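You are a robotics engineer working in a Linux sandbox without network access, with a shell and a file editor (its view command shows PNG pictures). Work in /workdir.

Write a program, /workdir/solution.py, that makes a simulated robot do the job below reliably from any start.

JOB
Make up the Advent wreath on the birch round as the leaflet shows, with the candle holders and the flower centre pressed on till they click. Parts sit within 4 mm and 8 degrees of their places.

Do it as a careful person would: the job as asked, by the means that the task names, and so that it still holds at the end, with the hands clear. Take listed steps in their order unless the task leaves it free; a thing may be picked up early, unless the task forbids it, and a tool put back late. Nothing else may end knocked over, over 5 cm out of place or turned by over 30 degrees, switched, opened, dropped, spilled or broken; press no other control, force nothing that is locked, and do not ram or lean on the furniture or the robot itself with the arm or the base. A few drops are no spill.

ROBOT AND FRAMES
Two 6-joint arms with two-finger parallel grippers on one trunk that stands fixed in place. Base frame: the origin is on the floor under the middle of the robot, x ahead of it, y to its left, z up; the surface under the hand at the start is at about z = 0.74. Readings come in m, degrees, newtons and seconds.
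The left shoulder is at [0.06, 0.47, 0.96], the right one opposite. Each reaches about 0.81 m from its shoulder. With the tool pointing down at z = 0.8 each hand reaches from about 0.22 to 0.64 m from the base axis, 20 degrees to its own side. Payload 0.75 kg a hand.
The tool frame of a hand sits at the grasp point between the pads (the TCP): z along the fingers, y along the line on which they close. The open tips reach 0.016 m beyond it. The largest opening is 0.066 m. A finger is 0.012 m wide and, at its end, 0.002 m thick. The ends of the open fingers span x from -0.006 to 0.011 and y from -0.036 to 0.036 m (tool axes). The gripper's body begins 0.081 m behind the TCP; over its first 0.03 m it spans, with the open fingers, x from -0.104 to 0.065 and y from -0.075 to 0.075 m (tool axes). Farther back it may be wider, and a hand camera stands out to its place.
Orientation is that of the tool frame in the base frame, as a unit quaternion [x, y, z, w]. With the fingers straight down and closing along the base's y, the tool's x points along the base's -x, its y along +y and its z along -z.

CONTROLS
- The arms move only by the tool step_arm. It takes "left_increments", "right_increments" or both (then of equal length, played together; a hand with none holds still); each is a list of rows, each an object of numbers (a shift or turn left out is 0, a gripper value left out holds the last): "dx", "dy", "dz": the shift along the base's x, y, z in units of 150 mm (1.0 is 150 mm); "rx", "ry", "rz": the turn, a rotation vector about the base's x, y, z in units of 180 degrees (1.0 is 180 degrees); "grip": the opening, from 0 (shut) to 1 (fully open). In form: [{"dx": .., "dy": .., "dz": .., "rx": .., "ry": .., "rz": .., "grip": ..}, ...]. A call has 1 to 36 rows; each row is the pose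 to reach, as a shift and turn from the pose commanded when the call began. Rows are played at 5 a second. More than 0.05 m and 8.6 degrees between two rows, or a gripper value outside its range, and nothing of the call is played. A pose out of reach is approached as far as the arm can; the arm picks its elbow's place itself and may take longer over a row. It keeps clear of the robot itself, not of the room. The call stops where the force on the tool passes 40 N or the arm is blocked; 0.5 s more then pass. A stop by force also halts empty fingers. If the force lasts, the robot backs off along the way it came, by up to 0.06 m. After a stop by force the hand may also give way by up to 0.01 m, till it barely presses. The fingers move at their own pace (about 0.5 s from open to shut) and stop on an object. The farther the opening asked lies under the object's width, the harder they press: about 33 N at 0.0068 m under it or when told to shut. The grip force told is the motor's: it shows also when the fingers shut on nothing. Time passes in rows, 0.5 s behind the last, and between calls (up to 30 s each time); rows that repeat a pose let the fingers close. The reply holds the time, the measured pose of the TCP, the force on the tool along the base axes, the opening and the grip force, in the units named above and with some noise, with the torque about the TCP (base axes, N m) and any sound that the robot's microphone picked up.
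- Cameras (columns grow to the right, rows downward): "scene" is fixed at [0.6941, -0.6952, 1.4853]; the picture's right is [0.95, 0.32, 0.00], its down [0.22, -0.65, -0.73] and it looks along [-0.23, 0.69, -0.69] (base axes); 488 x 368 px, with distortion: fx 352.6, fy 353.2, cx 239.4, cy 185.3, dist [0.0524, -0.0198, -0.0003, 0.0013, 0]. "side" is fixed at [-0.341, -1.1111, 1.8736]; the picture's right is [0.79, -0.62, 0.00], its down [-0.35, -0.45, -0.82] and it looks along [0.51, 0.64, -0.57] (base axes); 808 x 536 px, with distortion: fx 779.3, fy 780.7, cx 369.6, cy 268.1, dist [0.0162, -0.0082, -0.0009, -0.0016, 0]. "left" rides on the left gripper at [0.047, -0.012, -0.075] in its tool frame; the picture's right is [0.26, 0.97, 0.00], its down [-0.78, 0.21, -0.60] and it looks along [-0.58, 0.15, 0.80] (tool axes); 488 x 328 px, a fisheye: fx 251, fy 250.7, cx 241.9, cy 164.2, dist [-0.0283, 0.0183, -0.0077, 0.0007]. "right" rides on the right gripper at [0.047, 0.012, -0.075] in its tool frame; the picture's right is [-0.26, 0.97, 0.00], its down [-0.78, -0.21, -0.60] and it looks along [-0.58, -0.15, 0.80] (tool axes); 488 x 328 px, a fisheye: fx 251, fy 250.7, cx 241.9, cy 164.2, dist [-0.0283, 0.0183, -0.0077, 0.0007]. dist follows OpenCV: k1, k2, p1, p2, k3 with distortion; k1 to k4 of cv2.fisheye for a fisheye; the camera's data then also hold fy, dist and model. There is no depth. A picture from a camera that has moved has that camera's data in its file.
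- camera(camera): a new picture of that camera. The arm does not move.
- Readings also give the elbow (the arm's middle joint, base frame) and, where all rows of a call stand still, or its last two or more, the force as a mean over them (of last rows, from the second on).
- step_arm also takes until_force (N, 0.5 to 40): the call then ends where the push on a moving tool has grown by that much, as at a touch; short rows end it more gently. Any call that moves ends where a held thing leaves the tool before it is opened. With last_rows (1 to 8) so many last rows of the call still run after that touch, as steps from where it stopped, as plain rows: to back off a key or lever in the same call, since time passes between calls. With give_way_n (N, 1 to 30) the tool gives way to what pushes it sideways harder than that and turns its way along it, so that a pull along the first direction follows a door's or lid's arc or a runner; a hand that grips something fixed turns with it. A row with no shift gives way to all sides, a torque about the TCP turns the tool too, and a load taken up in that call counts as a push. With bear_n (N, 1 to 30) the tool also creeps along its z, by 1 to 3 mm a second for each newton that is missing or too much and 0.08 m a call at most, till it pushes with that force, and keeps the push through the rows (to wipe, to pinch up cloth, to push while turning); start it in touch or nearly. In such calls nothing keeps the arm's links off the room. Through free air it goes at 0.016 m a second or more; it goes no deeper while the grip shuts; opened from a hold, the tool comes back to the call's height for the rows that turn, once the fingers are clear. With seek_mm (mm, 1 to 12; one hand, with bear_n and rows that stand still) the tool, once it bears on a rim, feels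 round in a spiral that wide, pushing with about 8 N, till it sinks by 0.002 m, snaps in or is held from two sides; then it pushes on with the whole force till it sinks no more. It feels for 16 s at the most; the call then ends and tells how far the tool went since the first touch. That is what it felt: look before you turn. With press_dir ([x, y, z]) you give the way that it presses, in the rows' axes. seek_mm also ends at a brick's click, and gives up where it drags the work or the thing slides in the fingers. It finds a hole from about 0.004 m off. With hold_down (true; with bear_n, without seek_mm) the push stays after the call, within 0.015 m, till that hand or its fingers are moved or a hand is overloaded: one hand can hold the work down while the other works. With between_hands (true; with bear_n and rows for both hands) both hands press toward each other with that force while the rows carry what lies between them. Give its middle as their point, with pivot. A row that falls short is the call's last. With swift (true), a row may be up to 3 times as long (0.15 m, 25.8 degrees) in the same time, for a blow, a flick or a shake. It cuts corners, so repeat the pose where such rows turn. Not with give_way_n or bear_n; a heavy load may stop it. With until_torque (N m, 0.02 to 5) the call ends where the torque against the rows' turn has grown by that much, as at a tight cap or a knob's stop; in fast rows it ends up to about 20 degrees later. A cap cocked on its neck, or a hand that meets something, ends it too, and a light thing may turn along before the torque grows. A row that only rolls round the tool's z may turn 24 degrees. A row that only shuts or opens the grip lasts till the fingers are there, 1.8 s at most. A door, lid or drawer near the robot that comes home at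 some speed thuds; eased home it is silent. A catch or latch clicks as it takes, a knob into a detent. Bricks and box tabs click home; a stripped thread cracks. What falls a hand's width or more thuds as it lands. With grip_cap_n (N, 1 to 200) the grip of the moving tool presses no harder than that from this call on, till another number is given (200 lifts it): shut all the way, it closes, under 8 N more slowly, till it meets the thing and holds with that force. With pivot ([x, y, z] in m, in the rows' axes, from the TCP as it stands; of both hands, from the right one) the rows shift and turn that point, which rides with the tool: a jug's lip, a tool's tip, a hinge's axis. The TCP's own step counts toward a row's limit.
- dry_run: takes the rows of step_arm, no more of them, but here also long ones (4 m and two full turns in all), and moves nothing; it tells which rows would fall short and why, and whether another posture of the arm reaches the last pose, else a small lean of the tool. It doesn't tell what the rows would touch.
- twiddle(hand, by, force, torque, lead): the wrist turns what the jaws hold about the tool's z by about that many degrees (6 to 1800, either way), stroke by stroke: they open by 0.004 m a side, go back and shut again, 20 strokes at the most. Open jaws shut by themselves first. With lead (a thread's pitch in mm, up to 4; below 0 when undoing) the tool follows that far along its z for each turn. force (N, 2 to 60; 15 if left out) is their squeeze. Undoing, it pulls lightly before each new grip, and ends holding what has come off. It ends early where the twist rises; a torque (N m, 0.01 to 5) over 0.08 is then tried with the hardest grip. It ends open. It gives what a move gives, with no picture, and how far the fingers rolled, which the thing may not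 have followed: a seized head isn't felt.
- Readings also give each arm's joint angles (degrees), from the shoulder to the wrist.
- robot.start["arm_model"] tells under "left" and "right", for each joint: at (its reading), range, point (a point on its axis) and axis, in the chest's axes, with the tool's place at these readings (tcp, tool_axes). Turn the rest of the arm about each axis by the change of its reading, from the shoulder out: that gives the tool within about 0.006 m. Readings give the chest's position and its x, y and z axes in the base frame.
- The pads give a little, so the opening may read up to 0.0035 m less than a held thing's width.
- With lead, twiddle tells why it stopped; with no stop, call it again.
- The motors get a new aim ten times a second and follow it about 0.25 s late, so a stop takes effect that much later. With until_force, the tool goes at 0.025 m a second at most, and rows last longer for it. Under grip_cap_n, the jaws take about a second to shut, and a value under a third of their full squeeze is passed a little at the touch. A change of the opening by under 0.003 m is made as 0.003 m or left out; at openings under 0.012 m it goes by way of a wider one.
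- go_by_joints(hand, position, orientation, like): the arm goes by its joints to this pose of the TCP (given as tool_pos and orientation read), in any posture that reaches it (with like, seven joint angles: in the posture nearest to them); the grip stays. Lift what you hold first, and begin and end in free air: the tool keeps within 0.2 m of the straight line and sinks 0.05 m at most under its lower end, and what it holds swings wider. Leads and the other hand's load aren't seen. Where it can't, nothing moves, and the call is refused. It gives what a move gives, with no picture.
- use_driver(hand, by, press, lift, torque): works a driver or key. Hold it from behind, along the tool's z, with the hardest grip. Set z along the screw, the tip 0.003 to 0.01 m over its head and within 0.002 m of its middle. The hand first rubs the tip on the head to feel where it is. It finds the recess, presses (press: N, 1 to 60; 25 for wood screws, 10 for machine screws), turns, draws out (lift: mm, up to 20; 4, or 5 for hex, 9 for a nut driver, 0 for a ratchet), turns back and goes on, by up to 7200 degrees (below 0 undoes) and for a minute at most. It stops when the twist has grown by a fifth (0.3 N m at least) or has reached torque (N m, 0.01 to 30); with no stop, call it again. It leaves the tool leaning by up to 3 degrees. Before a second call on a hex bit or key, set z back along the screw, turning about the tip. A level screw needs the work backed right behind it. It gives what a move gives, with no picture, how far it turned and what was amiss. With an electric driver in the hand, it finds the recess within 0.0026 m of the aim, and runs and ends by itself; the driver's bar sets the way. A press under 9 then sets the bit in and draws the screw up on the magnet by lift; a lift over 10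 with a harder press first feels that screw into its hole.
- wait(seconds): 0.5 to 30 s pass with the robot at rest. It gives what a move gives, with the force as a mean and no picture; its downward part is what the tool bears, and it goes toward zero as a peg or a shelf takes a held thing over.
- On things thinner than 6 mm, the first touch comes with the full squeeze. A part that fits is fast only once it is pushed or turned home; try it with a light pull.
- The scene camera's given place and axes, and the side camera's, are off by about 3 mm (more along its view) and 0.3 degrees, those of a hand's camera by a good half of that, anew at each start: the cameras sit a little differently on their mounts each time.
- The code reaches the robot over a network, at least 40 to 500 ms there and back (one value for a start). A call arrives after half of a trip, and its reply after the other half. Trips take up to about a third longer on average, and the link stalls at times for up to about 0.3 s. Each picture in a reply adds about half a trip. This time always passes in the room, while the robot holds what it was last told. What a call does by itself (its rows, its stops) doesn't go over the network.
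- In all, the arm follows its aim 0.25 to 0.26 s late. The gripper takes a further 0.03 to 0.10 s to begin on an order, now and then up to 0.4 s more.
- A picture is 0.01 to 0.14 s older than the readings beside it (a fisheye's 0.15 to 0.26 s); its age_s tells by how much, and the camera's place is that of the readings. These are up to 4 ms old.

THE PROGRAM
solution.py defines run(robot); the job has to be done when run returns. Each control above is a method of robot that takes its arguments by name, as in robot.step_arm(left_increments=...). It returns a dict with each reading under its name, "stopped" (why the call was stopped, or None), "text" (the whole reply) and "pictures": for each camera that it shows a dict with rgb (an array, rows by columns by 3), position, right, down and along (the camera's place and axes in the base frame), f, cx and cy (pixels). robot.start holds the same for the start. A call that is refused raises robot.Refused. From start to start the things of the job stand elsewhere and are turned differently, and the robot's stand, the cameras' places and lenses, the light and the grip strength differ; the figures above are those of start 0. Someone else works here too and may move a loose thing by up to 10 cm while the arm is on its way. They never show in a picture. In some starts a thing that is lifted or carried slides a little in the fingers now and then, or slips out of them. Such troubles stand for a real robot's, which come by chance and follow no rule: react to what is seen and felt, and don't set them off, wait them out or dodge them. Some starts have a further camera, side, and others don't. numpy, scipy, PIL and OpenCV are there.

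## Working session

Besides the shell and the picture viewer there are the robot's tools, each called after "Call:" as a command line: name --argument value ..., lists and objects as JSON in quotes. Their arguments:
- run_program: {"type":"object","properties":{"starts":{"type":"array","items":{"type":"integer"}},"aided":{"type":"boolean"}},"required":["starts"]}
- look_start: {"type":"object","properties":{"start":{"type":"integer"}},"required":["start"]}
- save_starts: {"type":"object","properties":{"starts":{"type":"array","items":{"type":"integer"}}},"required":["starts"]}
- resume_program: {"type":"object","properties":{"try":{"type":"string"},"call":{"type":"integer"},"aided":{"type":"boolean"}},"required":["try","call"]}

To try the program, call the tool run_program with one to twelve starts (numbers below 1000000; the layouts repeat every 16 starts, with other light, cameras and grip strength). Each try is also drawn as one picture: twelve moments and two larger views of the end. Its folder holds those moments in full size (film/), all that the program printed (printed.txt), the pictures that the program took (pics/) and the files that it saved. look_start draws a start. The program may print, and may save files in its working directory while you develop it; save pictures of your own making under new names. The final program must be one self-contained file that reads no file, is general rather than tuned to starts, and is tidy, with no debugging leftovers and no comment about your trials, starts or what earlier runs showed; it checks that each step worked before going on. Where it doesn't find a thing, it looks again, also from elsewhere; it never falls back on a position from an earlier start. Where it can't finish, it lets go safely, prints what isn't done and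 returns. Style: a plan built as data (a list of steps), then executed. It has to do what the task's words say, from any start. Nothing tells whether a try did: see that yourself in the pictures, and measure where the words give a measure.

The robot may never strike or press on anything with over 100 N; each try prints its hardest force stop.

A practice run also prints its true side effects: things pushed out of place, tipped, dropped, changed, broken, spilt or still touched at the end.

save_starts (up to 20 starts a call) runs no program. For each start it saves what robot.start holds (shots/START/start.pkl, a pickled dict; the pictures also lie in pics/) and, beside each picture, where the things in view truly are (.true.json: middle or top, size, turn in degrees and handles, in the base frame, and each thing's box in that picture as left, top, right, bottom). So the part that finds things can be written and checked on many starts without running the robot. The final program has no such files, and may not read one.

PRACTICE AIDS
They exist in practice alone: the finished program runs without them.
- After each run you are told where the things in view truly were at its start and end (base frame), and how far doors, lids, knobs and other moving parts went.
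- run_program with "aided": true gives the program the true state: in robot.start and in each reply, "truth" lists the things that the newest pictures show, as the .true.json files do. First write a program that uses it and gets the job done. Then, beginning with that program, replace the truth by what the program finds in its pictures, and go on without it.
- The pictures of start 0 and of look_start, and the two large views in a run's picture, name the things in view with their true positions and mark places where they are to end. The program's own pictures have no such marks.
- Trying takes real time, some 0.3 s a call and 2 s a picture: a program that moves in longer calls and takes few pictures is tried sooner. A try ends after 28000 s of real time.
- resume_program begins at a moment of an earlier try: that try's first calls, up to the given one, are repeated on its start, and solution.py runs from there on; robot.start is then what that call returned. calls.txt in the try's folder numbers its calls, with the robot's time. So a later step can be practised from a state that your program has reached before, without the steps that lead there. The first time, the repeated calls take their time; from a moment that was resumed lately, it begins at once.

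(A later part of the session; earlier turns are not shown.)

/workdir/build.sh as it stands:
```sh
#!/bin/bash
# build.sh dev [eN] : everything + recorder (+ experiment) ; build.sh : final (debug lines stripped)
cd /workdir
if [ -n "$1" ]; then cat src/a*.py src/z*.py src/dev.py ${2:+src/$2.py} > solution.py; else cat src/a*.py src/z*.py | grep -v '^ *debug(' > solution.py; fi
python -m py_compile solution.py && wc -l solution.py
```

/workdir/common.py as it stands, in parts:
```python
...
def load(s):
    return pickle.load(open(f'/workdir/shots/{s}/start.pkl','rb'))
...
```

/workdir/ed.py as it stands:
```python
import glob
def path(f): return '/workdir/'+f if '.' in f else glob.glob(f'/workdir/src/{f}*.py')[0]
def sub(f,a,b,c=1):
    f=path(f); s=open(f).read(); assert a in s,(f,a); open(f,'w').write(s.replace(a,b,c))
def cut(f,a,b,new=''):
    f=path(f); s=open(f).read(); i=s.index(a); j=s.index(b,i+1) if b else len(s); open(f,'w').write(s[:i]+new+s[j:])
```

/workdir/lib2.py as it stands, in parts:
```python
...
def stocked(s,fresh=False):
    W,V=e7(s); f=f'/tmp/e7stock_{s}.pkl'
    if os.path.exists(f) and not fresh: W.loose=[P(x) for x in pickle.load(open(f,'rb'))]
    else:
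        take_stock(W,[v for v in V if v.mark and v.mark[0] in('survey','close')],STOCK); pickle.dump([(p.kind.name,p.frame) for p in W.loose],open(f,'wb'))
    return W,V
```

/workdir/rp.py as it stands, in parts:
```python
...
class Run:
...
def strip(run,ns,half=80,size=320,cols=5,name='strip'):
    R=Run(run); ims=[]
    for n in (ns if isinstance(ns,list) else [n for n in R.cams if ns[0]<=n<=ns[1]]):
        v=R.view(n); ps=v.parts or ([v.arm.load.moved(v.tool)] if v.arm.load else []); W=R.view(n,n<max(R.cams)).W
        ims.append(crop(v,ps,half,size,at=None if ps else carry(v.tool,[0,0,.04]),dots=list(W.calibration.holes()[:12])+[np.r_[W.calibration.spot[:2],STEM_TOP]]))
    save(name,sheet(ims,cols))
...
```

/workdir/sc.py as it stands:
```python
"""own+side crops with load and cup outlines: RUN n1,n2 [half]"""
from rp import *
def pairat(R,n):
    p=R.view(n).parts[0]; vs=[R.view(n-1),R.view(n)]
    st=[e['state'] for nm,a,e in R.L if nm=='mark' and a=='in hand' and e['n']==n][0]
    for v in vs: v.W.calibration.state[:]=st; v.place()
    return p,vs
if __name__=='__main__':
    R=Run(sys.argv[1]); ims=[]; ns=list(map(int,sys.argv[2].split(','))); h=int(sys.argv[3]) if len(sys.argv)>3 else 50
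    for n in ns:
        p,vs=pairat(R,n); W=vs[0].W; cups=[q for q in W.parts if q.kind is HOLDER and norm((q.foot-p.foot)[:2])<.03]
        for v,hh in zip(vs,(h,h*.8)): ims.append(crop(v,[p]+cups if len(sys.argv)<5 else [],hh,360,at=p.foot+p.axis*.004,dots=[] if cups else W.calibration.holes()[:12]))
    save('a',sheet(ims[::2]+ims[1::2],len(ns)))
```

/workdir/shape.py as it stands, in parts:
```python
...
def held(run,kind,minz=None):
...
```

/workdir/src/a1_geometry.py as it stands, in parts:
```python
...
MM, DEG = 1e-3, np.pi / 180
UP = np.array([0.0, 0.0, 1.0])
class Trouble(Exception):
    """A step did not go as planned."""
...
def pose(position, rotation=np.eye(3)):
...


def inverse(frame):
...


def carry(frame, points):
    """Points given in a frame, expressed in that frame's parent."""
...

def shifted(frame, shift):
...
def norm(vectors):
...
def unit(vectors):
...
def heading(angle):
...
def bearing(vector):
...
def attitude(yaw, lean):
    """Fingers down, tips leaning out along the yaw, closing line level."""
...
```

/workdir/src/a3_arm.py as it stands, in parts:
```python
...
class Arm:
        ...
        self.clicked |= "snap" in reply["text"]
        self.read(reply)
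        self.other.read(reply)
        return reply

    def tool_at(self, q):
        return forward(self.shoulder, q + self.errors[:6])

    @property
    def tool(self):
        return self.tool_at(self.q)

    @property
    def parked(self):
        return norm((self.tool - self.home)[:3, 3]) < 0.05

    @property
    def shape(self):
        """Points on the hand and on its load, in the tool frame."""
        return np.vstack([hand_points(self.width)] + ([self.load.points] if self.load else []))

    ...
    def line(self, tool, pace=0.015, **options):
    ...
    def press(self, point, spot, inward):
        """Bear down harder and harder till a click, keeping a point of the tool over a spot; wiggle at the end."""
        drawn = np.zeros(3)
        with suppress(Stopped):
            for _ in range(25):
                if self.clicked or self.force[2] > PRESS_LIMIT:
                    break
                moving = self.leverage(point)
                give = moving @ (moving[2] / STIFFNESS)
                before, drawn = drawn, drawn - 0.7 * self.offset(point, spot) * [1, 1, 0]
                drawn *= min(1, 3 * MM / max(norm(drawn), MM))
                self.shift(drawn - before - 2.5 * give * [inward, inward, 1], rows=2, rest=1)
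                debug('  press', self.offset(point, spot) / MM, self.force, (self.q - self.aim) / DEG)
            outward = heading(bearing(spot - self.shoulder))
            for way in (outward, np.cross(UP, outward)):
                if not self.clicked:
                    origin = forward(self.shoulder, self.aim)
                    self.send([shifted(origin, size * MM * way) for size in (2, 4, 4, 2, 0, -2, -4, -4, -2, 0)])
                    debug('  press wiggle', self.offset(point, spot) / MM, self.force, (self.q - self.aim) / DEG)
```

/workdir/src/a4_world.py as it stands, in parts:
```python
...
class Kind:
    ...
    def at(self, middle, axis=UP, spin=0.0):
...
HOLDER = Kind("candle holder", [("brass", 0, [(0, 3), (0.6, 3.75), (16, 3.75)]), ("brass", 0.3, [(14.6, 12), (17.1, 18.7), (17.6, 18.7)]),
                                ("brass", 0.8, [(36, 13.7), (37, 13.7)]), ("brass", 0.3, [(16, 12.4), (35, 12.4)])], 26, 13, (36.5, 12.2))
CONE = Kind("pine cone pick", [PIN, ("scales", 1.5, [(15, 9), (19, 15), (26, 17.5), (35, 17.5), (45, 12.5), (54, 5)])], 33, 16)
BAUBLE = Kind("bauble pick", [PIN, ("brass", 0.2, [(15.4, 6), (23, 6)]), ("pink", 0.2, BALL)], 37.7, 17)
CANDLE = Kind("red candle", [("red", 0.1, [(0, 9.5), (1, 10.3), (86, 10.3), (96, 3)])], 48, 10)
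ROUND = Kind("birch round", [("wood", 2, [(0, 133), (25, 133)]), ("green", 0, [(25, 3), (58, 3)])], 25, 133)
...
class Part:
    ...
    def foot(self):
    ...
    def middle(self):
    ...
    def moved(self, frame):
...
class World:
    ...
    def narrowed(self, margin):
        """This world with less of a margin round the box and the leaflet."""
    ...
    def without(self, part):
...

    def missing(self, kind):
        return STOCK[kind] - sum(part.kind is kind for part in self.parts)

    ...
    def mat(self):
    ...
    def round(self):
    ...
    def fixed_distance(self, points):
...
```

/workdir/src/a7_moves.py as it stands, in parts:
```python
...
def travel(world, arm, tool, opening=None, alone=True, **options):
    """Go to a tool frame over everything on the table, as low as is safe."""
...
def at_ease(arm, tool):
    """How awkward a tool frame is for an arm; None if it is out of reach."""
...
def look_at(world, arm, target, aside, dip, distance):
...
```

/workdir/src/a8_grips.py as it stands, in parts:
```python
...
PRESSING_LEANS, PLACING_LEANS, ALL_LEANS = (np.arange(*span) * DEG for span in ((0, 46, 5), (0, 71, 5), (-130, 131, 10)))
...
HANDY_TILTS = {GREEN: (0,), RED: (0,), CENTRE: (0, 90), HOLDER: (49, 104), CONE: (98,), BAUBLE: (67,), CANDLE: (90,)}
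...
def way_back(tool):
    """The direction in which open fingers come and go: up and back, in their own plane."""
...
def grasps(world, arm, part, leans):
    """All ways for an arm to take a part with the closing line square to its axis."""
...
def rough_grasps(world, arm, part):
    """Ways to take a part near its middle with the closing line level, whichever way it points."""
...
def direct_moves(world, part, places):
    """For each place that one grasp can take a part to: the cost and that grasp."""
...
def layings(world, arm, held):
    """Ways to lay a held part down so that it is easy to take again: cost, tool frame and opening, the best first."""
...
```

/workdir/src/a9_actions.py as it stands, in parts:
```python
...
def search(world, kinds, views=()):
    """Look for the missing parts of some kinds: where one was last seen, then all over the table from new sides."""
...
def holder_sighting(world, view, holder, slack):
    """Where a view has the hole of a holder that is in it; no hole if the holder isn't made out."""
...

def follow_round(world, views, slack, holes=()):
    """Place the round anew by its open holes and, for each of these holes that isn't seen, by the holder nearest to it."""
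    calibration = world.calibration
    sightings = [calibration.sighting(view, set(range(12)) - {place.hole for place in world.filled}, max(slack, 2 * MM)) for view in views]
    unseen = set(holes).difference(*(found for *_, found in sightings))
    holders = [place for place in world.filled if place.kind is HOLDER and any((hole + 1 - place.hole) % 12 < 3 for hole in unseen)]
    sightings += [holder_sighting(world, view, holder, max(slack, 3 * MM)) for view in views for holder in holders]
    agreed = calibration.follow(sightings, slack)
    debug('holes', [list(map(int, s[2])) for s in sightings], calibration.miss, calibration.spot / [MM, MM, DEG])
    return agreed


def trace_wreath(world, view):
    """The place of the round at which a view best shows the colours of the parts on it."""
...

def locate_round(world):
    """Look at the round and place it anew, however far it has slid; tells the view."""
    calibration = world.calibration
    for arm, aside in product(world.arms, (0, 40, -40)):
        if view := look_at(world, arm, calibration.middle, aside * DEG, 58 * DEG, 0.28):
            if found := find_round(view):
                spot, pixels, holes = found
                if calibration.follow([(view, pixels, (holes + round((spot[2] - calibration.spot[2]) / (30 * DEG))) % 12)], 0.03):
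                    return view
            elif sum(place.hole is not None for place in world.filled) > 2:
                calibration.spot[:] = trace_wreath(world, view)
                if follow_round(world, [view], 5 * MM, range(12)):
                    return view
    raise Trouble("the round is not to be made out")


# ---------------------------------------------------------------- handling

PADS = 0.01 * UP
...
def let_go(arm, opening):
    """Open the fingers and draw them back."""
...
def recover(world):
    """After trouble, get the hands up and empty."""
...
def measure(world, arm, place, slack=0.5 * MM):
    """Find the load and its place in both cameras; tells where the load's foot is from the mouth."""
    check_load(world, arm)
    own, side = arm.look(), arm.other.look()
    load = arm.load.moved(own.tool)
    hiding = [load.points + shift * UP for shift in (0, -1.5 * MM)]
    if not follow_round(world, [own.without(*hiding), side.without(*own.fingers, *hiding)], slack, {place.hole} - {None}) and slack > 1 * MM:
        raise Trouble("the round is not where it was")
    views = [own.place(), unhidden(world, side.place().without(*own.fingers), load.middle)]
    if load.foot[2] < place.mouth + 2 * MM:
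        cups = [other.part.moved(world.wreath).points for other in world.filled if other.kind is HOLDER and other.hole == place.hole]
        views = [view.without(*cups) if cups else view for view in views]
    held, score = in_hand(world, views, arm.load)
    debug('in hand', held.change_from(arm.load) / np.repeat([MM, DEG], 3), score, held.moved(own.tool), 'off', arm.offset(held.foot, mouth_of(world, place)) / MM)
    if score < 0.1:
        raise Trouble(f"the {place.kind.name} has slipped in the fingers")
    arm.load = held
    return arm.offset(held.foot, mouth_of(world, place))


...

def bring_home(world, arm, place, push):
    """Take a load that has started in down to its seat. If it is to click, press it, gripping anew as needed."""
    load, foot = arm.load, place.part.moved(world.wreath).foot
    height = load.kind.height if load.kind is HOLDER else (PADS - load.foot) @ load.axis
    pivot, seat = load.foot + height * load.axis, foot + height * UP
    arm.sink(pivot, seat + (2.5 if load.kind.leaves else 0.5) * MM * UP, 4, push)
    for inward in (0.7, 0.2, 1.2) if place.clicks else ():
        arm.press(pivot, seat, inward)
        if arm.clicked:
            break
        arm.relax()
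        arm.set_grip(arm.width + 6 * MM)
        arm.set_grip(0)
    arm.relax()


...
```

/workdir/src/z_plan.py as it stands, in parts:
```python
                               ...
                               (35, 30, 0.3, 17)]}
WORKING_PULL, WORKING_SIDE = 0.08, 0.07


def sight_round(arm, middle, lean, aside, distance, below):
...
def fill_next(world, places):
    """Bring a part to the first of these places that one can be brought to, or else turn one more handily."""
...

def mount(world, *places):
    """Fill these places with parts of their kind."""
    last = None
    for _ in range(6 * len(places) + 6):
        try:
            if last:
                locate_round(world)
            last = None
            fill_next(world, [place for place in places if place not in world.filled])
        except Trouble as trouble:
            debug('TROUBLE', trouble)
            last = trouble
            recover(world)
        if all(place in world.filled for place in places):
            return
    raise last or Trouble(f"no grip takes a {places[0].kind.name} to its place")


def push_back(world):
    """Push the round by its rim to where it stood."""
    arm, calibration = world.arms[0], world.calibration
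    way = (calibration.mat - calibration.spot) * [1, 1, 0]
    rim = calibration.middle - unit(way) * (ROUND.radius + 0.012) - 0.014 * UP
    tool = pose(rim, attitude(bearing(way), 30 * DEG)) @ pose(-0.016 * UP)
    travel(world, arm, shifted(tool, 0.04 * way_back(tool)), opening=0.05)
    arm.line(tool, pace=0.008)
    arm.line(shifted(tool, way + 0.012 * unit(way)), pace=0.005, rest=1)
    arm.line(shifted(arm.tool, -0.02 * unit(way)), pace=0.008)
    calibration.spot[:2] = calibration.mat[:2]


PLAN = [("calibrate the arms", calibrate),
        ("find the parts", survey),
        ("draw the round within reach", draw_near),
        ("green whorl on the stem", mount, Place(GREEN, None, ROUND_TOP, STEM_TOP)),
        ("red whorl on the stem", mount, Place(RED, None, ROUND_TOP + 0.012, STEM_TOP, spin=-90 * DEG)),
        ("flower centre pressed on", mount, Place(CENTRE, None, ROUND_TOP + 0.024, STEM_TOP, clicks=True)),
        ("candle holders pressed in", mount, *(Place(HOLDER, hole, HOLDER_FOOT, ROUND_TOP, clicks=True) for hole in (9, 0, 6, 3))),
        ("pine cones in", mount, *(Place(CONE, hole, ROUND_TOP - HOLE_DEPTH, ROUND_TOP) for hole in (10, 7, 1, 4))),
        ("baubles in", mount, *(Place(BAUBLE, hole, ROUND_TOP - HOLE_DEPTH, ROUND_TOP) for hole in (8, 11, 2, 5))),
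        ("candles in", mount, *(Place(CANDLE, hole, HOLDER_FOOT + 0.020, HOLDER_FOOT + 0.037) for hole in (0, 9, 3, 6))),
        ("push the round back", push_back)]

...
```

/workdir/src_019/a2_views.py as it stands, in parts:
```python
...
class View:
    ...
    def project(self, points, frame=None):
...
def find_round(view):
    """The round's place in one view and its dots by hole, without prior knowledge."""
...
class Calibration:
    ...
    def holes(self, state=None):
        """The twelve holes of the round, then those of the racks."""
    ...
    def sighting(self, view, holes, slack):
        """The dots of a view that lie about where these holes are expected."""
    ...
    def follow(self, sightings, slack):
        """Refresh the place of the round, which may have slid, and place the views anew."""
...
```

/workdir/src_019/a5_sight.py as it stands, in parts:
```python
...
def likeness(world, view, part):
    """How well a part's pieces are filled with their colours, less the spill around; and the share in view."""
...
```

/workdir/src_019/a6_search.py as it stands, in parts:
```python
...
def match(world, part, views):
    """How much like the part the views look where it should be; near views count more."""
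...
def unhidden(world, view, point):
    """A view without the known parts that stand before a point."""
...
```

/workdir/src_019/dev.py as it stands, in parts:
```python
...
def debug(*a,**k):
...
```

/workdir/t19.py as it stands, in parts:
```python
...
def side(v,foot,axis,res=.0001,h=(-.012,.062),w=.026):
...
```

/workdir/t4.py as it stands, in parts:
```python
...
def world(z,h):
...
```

View /workdir/runs/019_start35/film.png

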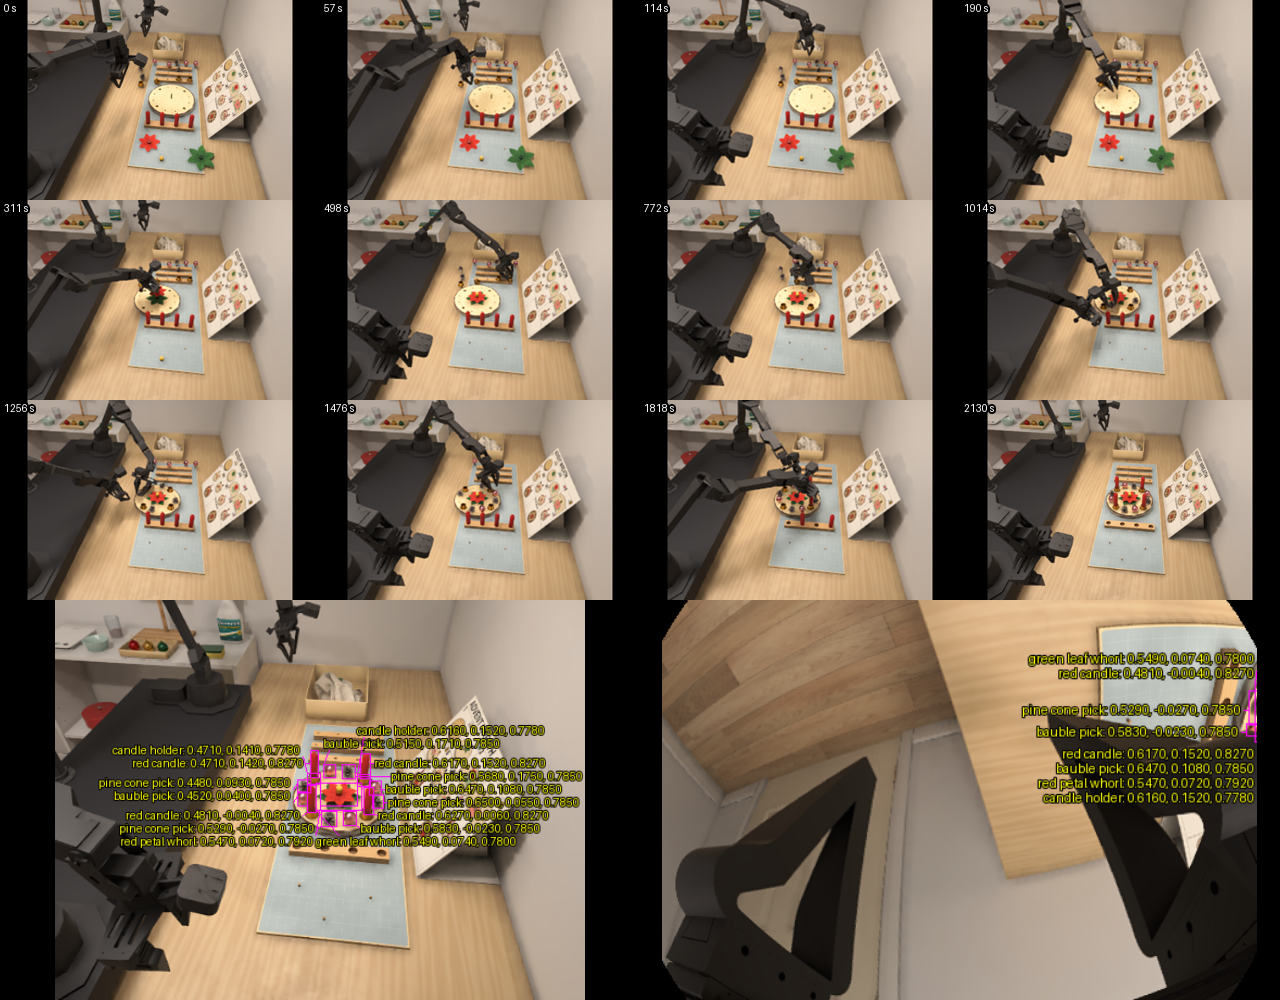

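```bash
cd /workdir; cat > t85.py <<'E'
"""how good is the adjacent holder as a mark?"""
from sc import *
import re,ast
res=[];cnt={}
for s in sys.argv[1].split(','):
    R=Run('019_start'+s)
    L=[re.match(r'(\d+)\|(\d+) (.*)',l) for l in open(R.d+'/debug.txt')]; L=[(int(m[1]),m[3].strip()) for m in L if m]; L=[x for x in L if not x[1].startswith(('nudge','got','#'))]
    for i,(n,t) in enumerate(L):
        if t.startswith('MOVE'): hole=re.search(r'(\w+) (left|right)',t)[1]
        if t.startswith('in hand') and ('bauble' in t or 'cone' in t) and not L[i-2][1].startswith('sink'):
            H=ast.literal_eval(re.match(r'holes (\[.*\]\])',L[i-1][1])[1]); h=int(hole); key=('bauble' in t,h in H[0],h in H[1]); cnt[key]=cnt.get(key,0)+1
            p,(own,side)=pairat(R,n); W=own.W; hid=[p.points+z*UP for z in (0,-1.5*MM)]
            hp=[q for q in W.filled if q.kind is HOLDER and (h+1-q.hole)%12<3][0]
            for k,v in enumerate((own.without(*hid),side.without(*own.fingers,*hid))):
                if h in H[k]:
                    _,px,hs=holder_sighting(W,v,hp,3*MM); c=W.calibration.holes()[hp.hole]
                    res.append((k,)+(tuple((px[0]-v.project(c))*norm(c-v.eye)/v.focal[0]/MM) if hs else (np.nan,np.nan)))
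res=np.array(res); print(cnt)
for k in (0,1):
    A=res[res[:,0]==k,1:]; ok=~np.isnan(A[:,0]); print(k,len(A),ok.sum(),'mean',A[ok].mean(0).round(2).tolist(),'sd',A[ok].std(0).round(2).tolist(),'worst',np.sort(norm(A[ok]))[-6:])
E
python t85.py 32,33,34,35,36,37 > o1.txt & python t85.py 38,39,42,43,44,47 > o2.txt; wait; cat o1.txt o2.txt
```

```text
{(False, True, False): 10, (False, False, True): 8, (False, True, True): 24, (False, False, False): 4, (True, False, True): 7, (True, False, False): 5, (True, True, True): 9, (True, True, False): 8}
0 51 49 mean [0.06, 0.07] sd [0.67, 0.6] worst [1.5 1.5 1.7 1.8 2.1 2.6]
1 48 46 mean [0.03, -0.06] sd [0.33, 0.59] worst [1.  1.  1.  1.  1.3 1.6]
{(False, True, True): 17, (False, False, True): 8, (False, False, False): 6, (True, True, True): 14, (True, True, False): 3, (True, False, True): 12, (False, True, False): 5, (True, False, False): 3}
0 39 36 mean [0.06, 0.01] sd [0.79, 0.57] worst [1.4 1.5 1.5 1.6 2.3 3.2]
1 51 44 mean [0.08, -0.2] sd [0.49, 0.5] worst [0.9 1.2 1.2 1.8 1.8 1.9]
```

```bash
cd /workdir; cat > p2.py <<'E'
from ed import *
cut('a9','def follow_round(','    agreed = calibration.follow','''def follow_round(world, views, slack, holders=()):
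    """Place the round anew by its open holes and by some of its holders; tells whether the views allow it."""
    calibration, holes = world.calibration, set(range(12)) - {place.hole for place in world.filled}
    sightings = [calibration.sighting(view, holes, max(slack, 2 * MM)) for view in views]
    sightings += [holder_sighting(world, view, holder, max(slack, 3 * MM)) for view, holder in product(views, holders)]
''')
cut('a9','def locate_round(','# ---------------------------------------------------------------- handling','''def locate_round(world):
    """Look at the round and place it anew, however far it has slid."""
    calibration = world.calibration
    for arm, aside in product(world.arms, (0, 40, -40)):
        view = look_at(world, arm, calibration.middle, aside * DEG, 58 * DEG, 0.28)
        if view and (found := find_round(view)):
            spot, pixels, holes = found
            if calibration.follow([(view, pixels, (holes + round((spot[2] - calibration.spot[2]) / (30 * DEG))) % 12)], 0.03):
                return
        elif view and len(world.holders) > 2:
            calibration.spot[:] = trace_wreath(world, view)
            follow_round(world, [view], 5 * MM, world.holders)
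            if follow_round(world, [view], 4 * MM, world.holders) and calibration.miss < 0.7:
                return
    raise Trouble("the round is not to be made out")


''')
sub('a4','''    def missing(self, kind):''','''    @property
    def holders(self):
        return [place for place in self.filled if place.kind is HOLDER]

    def missing(self, kind):''')
cut('a9','    if not follow_round(world, [own.without(*hiding)','    held, score = in_hand','''    views, cups = [own.without(*hiding), side.without(*own.fingers, *hiding)], [cup for cup in world.holders if cup.hole == place.hole]
    if not follow_round(world, views, slack, cups) and slack > 1 * MM and not follow_round(world, views, slack, world.holders):
        raise Trouble("the round is not where it was")
    views = [own.place(), unhidden(world, side.place().without(*own.fingers), load.middle)]
    if cups and load.foot[2] < place.mouth + 2 * MM:
        views = [view.without(cups[0].part.moved(world.wreath).points) for view in views]
''')
sub('a9','''        bring_home(world, arm, place, push)
        world.filled.append(place)
        let_go(arm, opening)
''','''        with suppress(Stopped):
            bring_home(world, arm, place, push)
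        with suppress(Stopped):
            let_go(arm, opening)
        world.filled.append(place)
''')
cut('z_','def mount(','PLAN = [','''def mount(world, *places):
    """Fill these places with parts of their kind."""
    fruitless, trouble = 0, None
    while empty := [place for place in places if place not in world.filled]:
        if fruitless == ATTEMPTS:
            raise trouble or Trouble(f"no grip takes a {empty[0].kind.name} to its place")
        try:
            if trouble:
                locate_round(world)
            trouble = None
            fill_next(world, empty)
        except Trouble as caught:
            debug('TROUBLE', caught)
            trouble = caught
            recover(world)
        fruitless = 0 if any(place in world.filled for place in empty) else fruitless + 1


def review(world):
    """Look the wreath over and put back any pick or candle that has come out."""
    locate_round(world)
    views = [look_at(world, arm, world.calibration.middle + 0.02 * UP, aside * DEG, 48 * DEG, 0.27)
             for arm, aside in product(world.arms, (-45, 0, 45))]
    gone = []
    for place in world.filled:
        part = place.part.moved(world.wreath)
        scores = [likeness(world, unhidden(world, view, part.middle), part) for view in views if view]
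        scores = [score for score, share in scores if share > 0.3]
        debug('review', place.kind.name, place.hole, np.array(scores))
        if place.kind in (CONE, BAUBLE, CANDLE) and scores and np.median(scores) < 0:
            gone.append(place)
    world.filled = [place for place in world.filled if place not in gone]
    for place in gone:
        mount(world, place)


def push_back(world):
    """Push the round by its rim to where it stood."""
    arm, calibration = world.arms[0], world.calibration
    for _ in range(4):
        way = (calibration.mat - calibration.spot) * [1, 1, 0]
        if norm(way) < 0.025:
            return
        rim = calibration.middle - unit(way) * (ROUND.radius + 0.012) - 0.014 * UP
        tool = pose(rim, attitude(bearing(way), 30 * DEG)) @ pose(-0.016 * UP)
        if at_ease(arm, tool) is None:
            break
        travel(world, arm, shifted(tool, 0.04 * way_back(tool)), opening=0.05)
        arm.line(tool, pace=0.008)
        arm.line(shifted(tool, way + 0.019 * unit(way)), pace=0.005, rest=1)
        arm.line(shifted(arm.tool, -0.02 * unit(way)), pace=0.008)
        calibration.spot[:2] = calibration.mat[:2]
        locate_round(world)
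    raise Trouble("the round doesn't go back")


''')
sub('z_','''        ("push the round back", push_back)]''','''        ("see that all still sits", review),
        ("push the round back", push_back)]''')
sub('z_','WORKING_PULL, WORKING_SIDE = 0.08, 0.07\n','WORKING_PULL, WORKING_SIDE = 0.08, 0.07\nATTEMPTS = 12\n')
sub('z_','''            recover(world)
            break
''','''            recover(world)
            with suppress(Trouble):
                push_back(world)
            break
''')
E
PYTHONPATH=. python p2.py && ./build.sh dev; cat lib2.py | head -40
cat > t86.py <<'E'
"""a lying part and the last open place: how many turns till a move?"""
from lib2 import *
import time
def moveout(W,p,places,k):
    out=[]
    for it in range(4):
        m=direct_moves(W,p,places)
        if m: c,g=m[places[0]]; out.append('MOVE %s%.0f:%.0f'%(g.arm.side[0],g.lean/DEG,c)); break
        opt=[g for a in W.arms for g in grasps(W,a,p,ALL_LEANS) if g.cost<9]; r=not opt
        for mg in np.array([0,9,13,18])*MM: opt=opt or [g for a in W.arms for g in rough_grasps(W.narrowed(mg),a,p)]
        if not opt: out.append('NOGRIP'); break
        handy=min(HANDY_TILTS[k])*DEG
        g=min(opt,key=lambda g:g.cost+max(abs(g.lean)-handy-(42 if g.lean>0 else 32)*DEG,0)/(5*DEG)); held=p.moved(inverse(g.tool)); W.loose.remove(p); W.tried.append(g.tool)
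        L=layings(W,g.arm,held); out.append('%s %s%.0f:%.0f'%('ROUGH' if r else 'TURN',g.arm.side[0],g.lean/DEG,g.cost))
        if not L: out.append('NOLAY'); break
        q=held.moved(L[0][1]); rest=min(HANDY_TILTS[k]+((120,) if k is CONE else ()),key=lambda t:abs(t-q.tilt/DEG))*DEG; W.tried.append(L[0][1])
        out.append('lay %s t%.0f az%.0f'%((q.middle[:2]/MM).round(),q.tilt/DEG,bearing(q.axis)/DEG))
        p=k.at(q.middle,np.sin(rest)*heading(bearing(q.axis))+np.cos(rest)*UP); p=p.moved(pose(-W.fixed_distance(p.points).min()*UP)); W.loose.append(p)
    return out
if __name__=='__main__':
  for s in map(int,sys.argv[1].split(',')):
    for k,tilt,xy in ((CONE,120,(.33,.39)),(CANDLE,90,(.5,-.25)),(BAUBLE,67,(.7,.5))):
      for last in range(4):
        W,V=stocked(s); C=W.calibration; C.spot[:2]=carry(W.mat,[-WORKING_PULL,np.clip(WORKING_SIDE-C.mat[1],-.028,.028),0])[:2]
        for name,act,*places in PLAN:
            if act is not mount: continue
            W.loose=[q for q in W.loose if q.kind is not places[0].kind]
            if places[0].kind is k: break
            W.filled+=places
        W.filled+=[q for q in places if q is not places[last]]
        p=k.at(np.r_[xy,.77],np.sin(tilt*DEG)*heading(np.array(.3))+np.cos(tilt*DEG)*UP); p=p.moved(pose(-W.fixed_distance(p.points).min()*UP)); W.loose.append(p)
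        print(s,k.name,places[last].hole,*moveout(W,p,[places[last]],k),sep=' | ',flush=True)
E
(time python t86.py 0) > o1.txt 2>&1 & python t86.py 6 > o2.txt 2>&1; wait; cat o1.txt o2.txt | sed 's/  */ /g; s/\[ /[/g; s/\. / /g;s/\.\]/]/g'
```

```text
2084 solution.py
"""e7 data with the current classes"""
from rp import *
import os
E7={0:'008',2:'008',**{k:'009' for k in (1,3,4,5,6,7,8)},**{k:'010' for k in range(9,16)}}
def e7(s):
    L=pickle.load(open(f'/workdir/runs/{E7[s]}_start{s}/log.pkl','rb')); st=pickle.load(open(f'/workdir/shots/{s}/start.pkl','rb'))
    class Rb: start=st
    W=World([Arm(Rb,'left'),Arm(Rb,'right')]); V=[]; mk=None; T=None
    for n,k,e in L:
        if n=='mark':
            mk=(k,e)
            if k=='truth': T=e['T']
        elif n=='camera':
            if k['camera'] in('left','right'):
                a=W.arms[k['camera']=='right']; p=dict(e['pictures'][a.side]); p['rgb']=cv2.imdecode(p['rgb'],1); v=View(p,a); v.mark=mk; v.truth=e.get('truth'); V.append(v)
        elif 'left_tool_pos' in e:
            for a in W.arms: a.read(e)
    C=W.calibration; f=f'/tmp/e7cal_{s}.pkl'
    if os.path.exists(f): C.state[:],W.arms[0].white,W.arms[1].white=pickle.load(open(f,'rb'))
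    else:
        F=[(v,f_) for v in V if v.mark is None for f_ in [find_round(v)] if f_]; C.spot[:]=np.median([x[0] for v,x in F],0); S=[(v,*x[1:]) for v,x in F]; C.learn(S); C.mat[:]=C.spot
        for a in W.arms:
            ring=carry(W.mat,lathe(np.array([[MAT_TOP,.15]]),36))[None]; sh=np.vstack([sample(v.smooth,v.place().project(ring))[0] for v,_,_ in S if v.arm is a]); a.white=np.log(np.median(sh[(sh[:,1]>70)&(sh[:,2]>.82*sh[:,1])],axis=0)+6)
        C.learn([C.sighting(v.place(),range(12,24),3*MM) for v in V if v.mark and v.mark[0]=='survey'])
        pickle.dump((C.state.copy(),W.arms[0].white,W.arms[1].white),open(f,'wb'))
    for v in V: v.place()
    W.T=T; return W,V
def still(v,t): return any(u['name']==t['name'] and norm(np.array(u['centre'])-t['centre'])<.003 for u in v.truth)
def pairs(V):
    S=[v for v in V if v.mark and v.mark[0]=='close']
    return [(a.mark[1]['t'],[a,b]) for a,b in zip(S[::2],S[1::2]) if still(a,a.mark[1]['t']) and still(b,a.mark[1]['t'])]
def stocked(s,fresh=False):
    W,V=e7(s); f=f'/tmp/e7stock_{s}.pkl'
    if os.path.exists(f) and not fresh: W.loose=[P(x) for x in pickle.load(open(f,'rb'))]
    else:
        take_stock(W,[v for v in V if v.mark and v.mark[0] in('survey','close')],STOCK); pickle.dump([(p.kind.name,p.frame) for p in W.loose],open(f,'wb'))
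    return W,V
0 | pine cone pick | 10 | TURN l120:1 | lay [300 142] t100 az-120 | MOVE r55:10
0 | pine cone pick | 7 | TURN l120:1 | lay [300 142] t100 az-120 | MOVE l55:7
0 | pine cone pick | 1 | TURN l120:1 | lay [300 142] t100 az-120 | MOVE l55:4
0 | pine cone pick | 4 | TURN l120:1 | lay [300 142] t100 az-120 | MOVE l55:4
0 | red candle | 0 | TURN r90:1 | lay [316 -98] t90 az90 | MOVE l70:9
0 | red candle | 9 | TURN r90:1 | lay [316 -98] t90 az90 | MOVE r70:8
0 | red candle | 3 | TURN r90:1 | lay [316 -98] t90 az90 | MOVE r65:8
0 | red candle | 6 | TURN r90:1 | lay [316 -98] t90 az60 | TURN l-70:2 | lay [301 -18] t90 az120 | MOVE r65:6
0 | bauble pick | 8 | TURN l90:2 | lay [300 142] t65 az-120 | MOVE l35:3
0 | bauble pick | 11 | TURN l90:2 | lay [300 142] t65 az-120 | MOVE l30:2
0 | bauble pick | 2 | TURN l90:2 | lay [300 142] t65 az-120 | MOVE l30:2
0 | bauble pick | 5 | TURN l90:2 | lay [300 142] t65 az-120 | MOVE l30:2

real	5m2.948s
user	4m59.586s
sys	0m0.184s
6 | pine cone pick | 10 | TURN l120:1 | lay [298 131] t100 az-120 | TURN r-70:1 | lay [299 -89] t100 az120 | MOVE r55:6
6 | pine cone pick | 7 | TURN l120:1 | lay [298 131] t100 az-120 | MOVE l55:5
6 | pine cone pick | 1 | TURN l120:1 | lay [298 131] t100 az-120 | MOVE l55:4
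6 | pine cone pick | 4 | TURN l120:1 | lay [298 131] t100 az-120 | MOVE l55:4
6 | red candle | 0 | TURN r90:1 | lay [299 -89] t90 az90 | MOVE l65:7
6 | red candle | 9 | TURN r90:1 | lay [299 -89] t90 az90 | MOVE r65:6
6 | red candle | 3 | TURN r90:1 | lay [299 -89] t90 az90 | MOVE r65:6
6 | red candle | 6 | TURN r90:1 | lay [299 -89] t90 az60 | MOVE r70:8
6 | bauble pick | 8 | ROUGH l87:5 | lay [298 131] t67 az-123 | MOVE l35:3
6 | bauble pick | 11 | ROUGH l87:5 | lay [298 131] t67 az-123 | MOVE l35:2
6 | bauble pick | 2 | ROUGH l87:5 | lay [298 131] t67 az-123 | MOVE l35:2
6 | bauble pick | 5 | ROUGH l87:5 | lay [298 131] t67 az-123 | MOVE l35:2
```

```bash
cd /workdir; ./build.sh dev; rm -rf src_020; cp -r src src_020
```

```text
2084 solution.py
```

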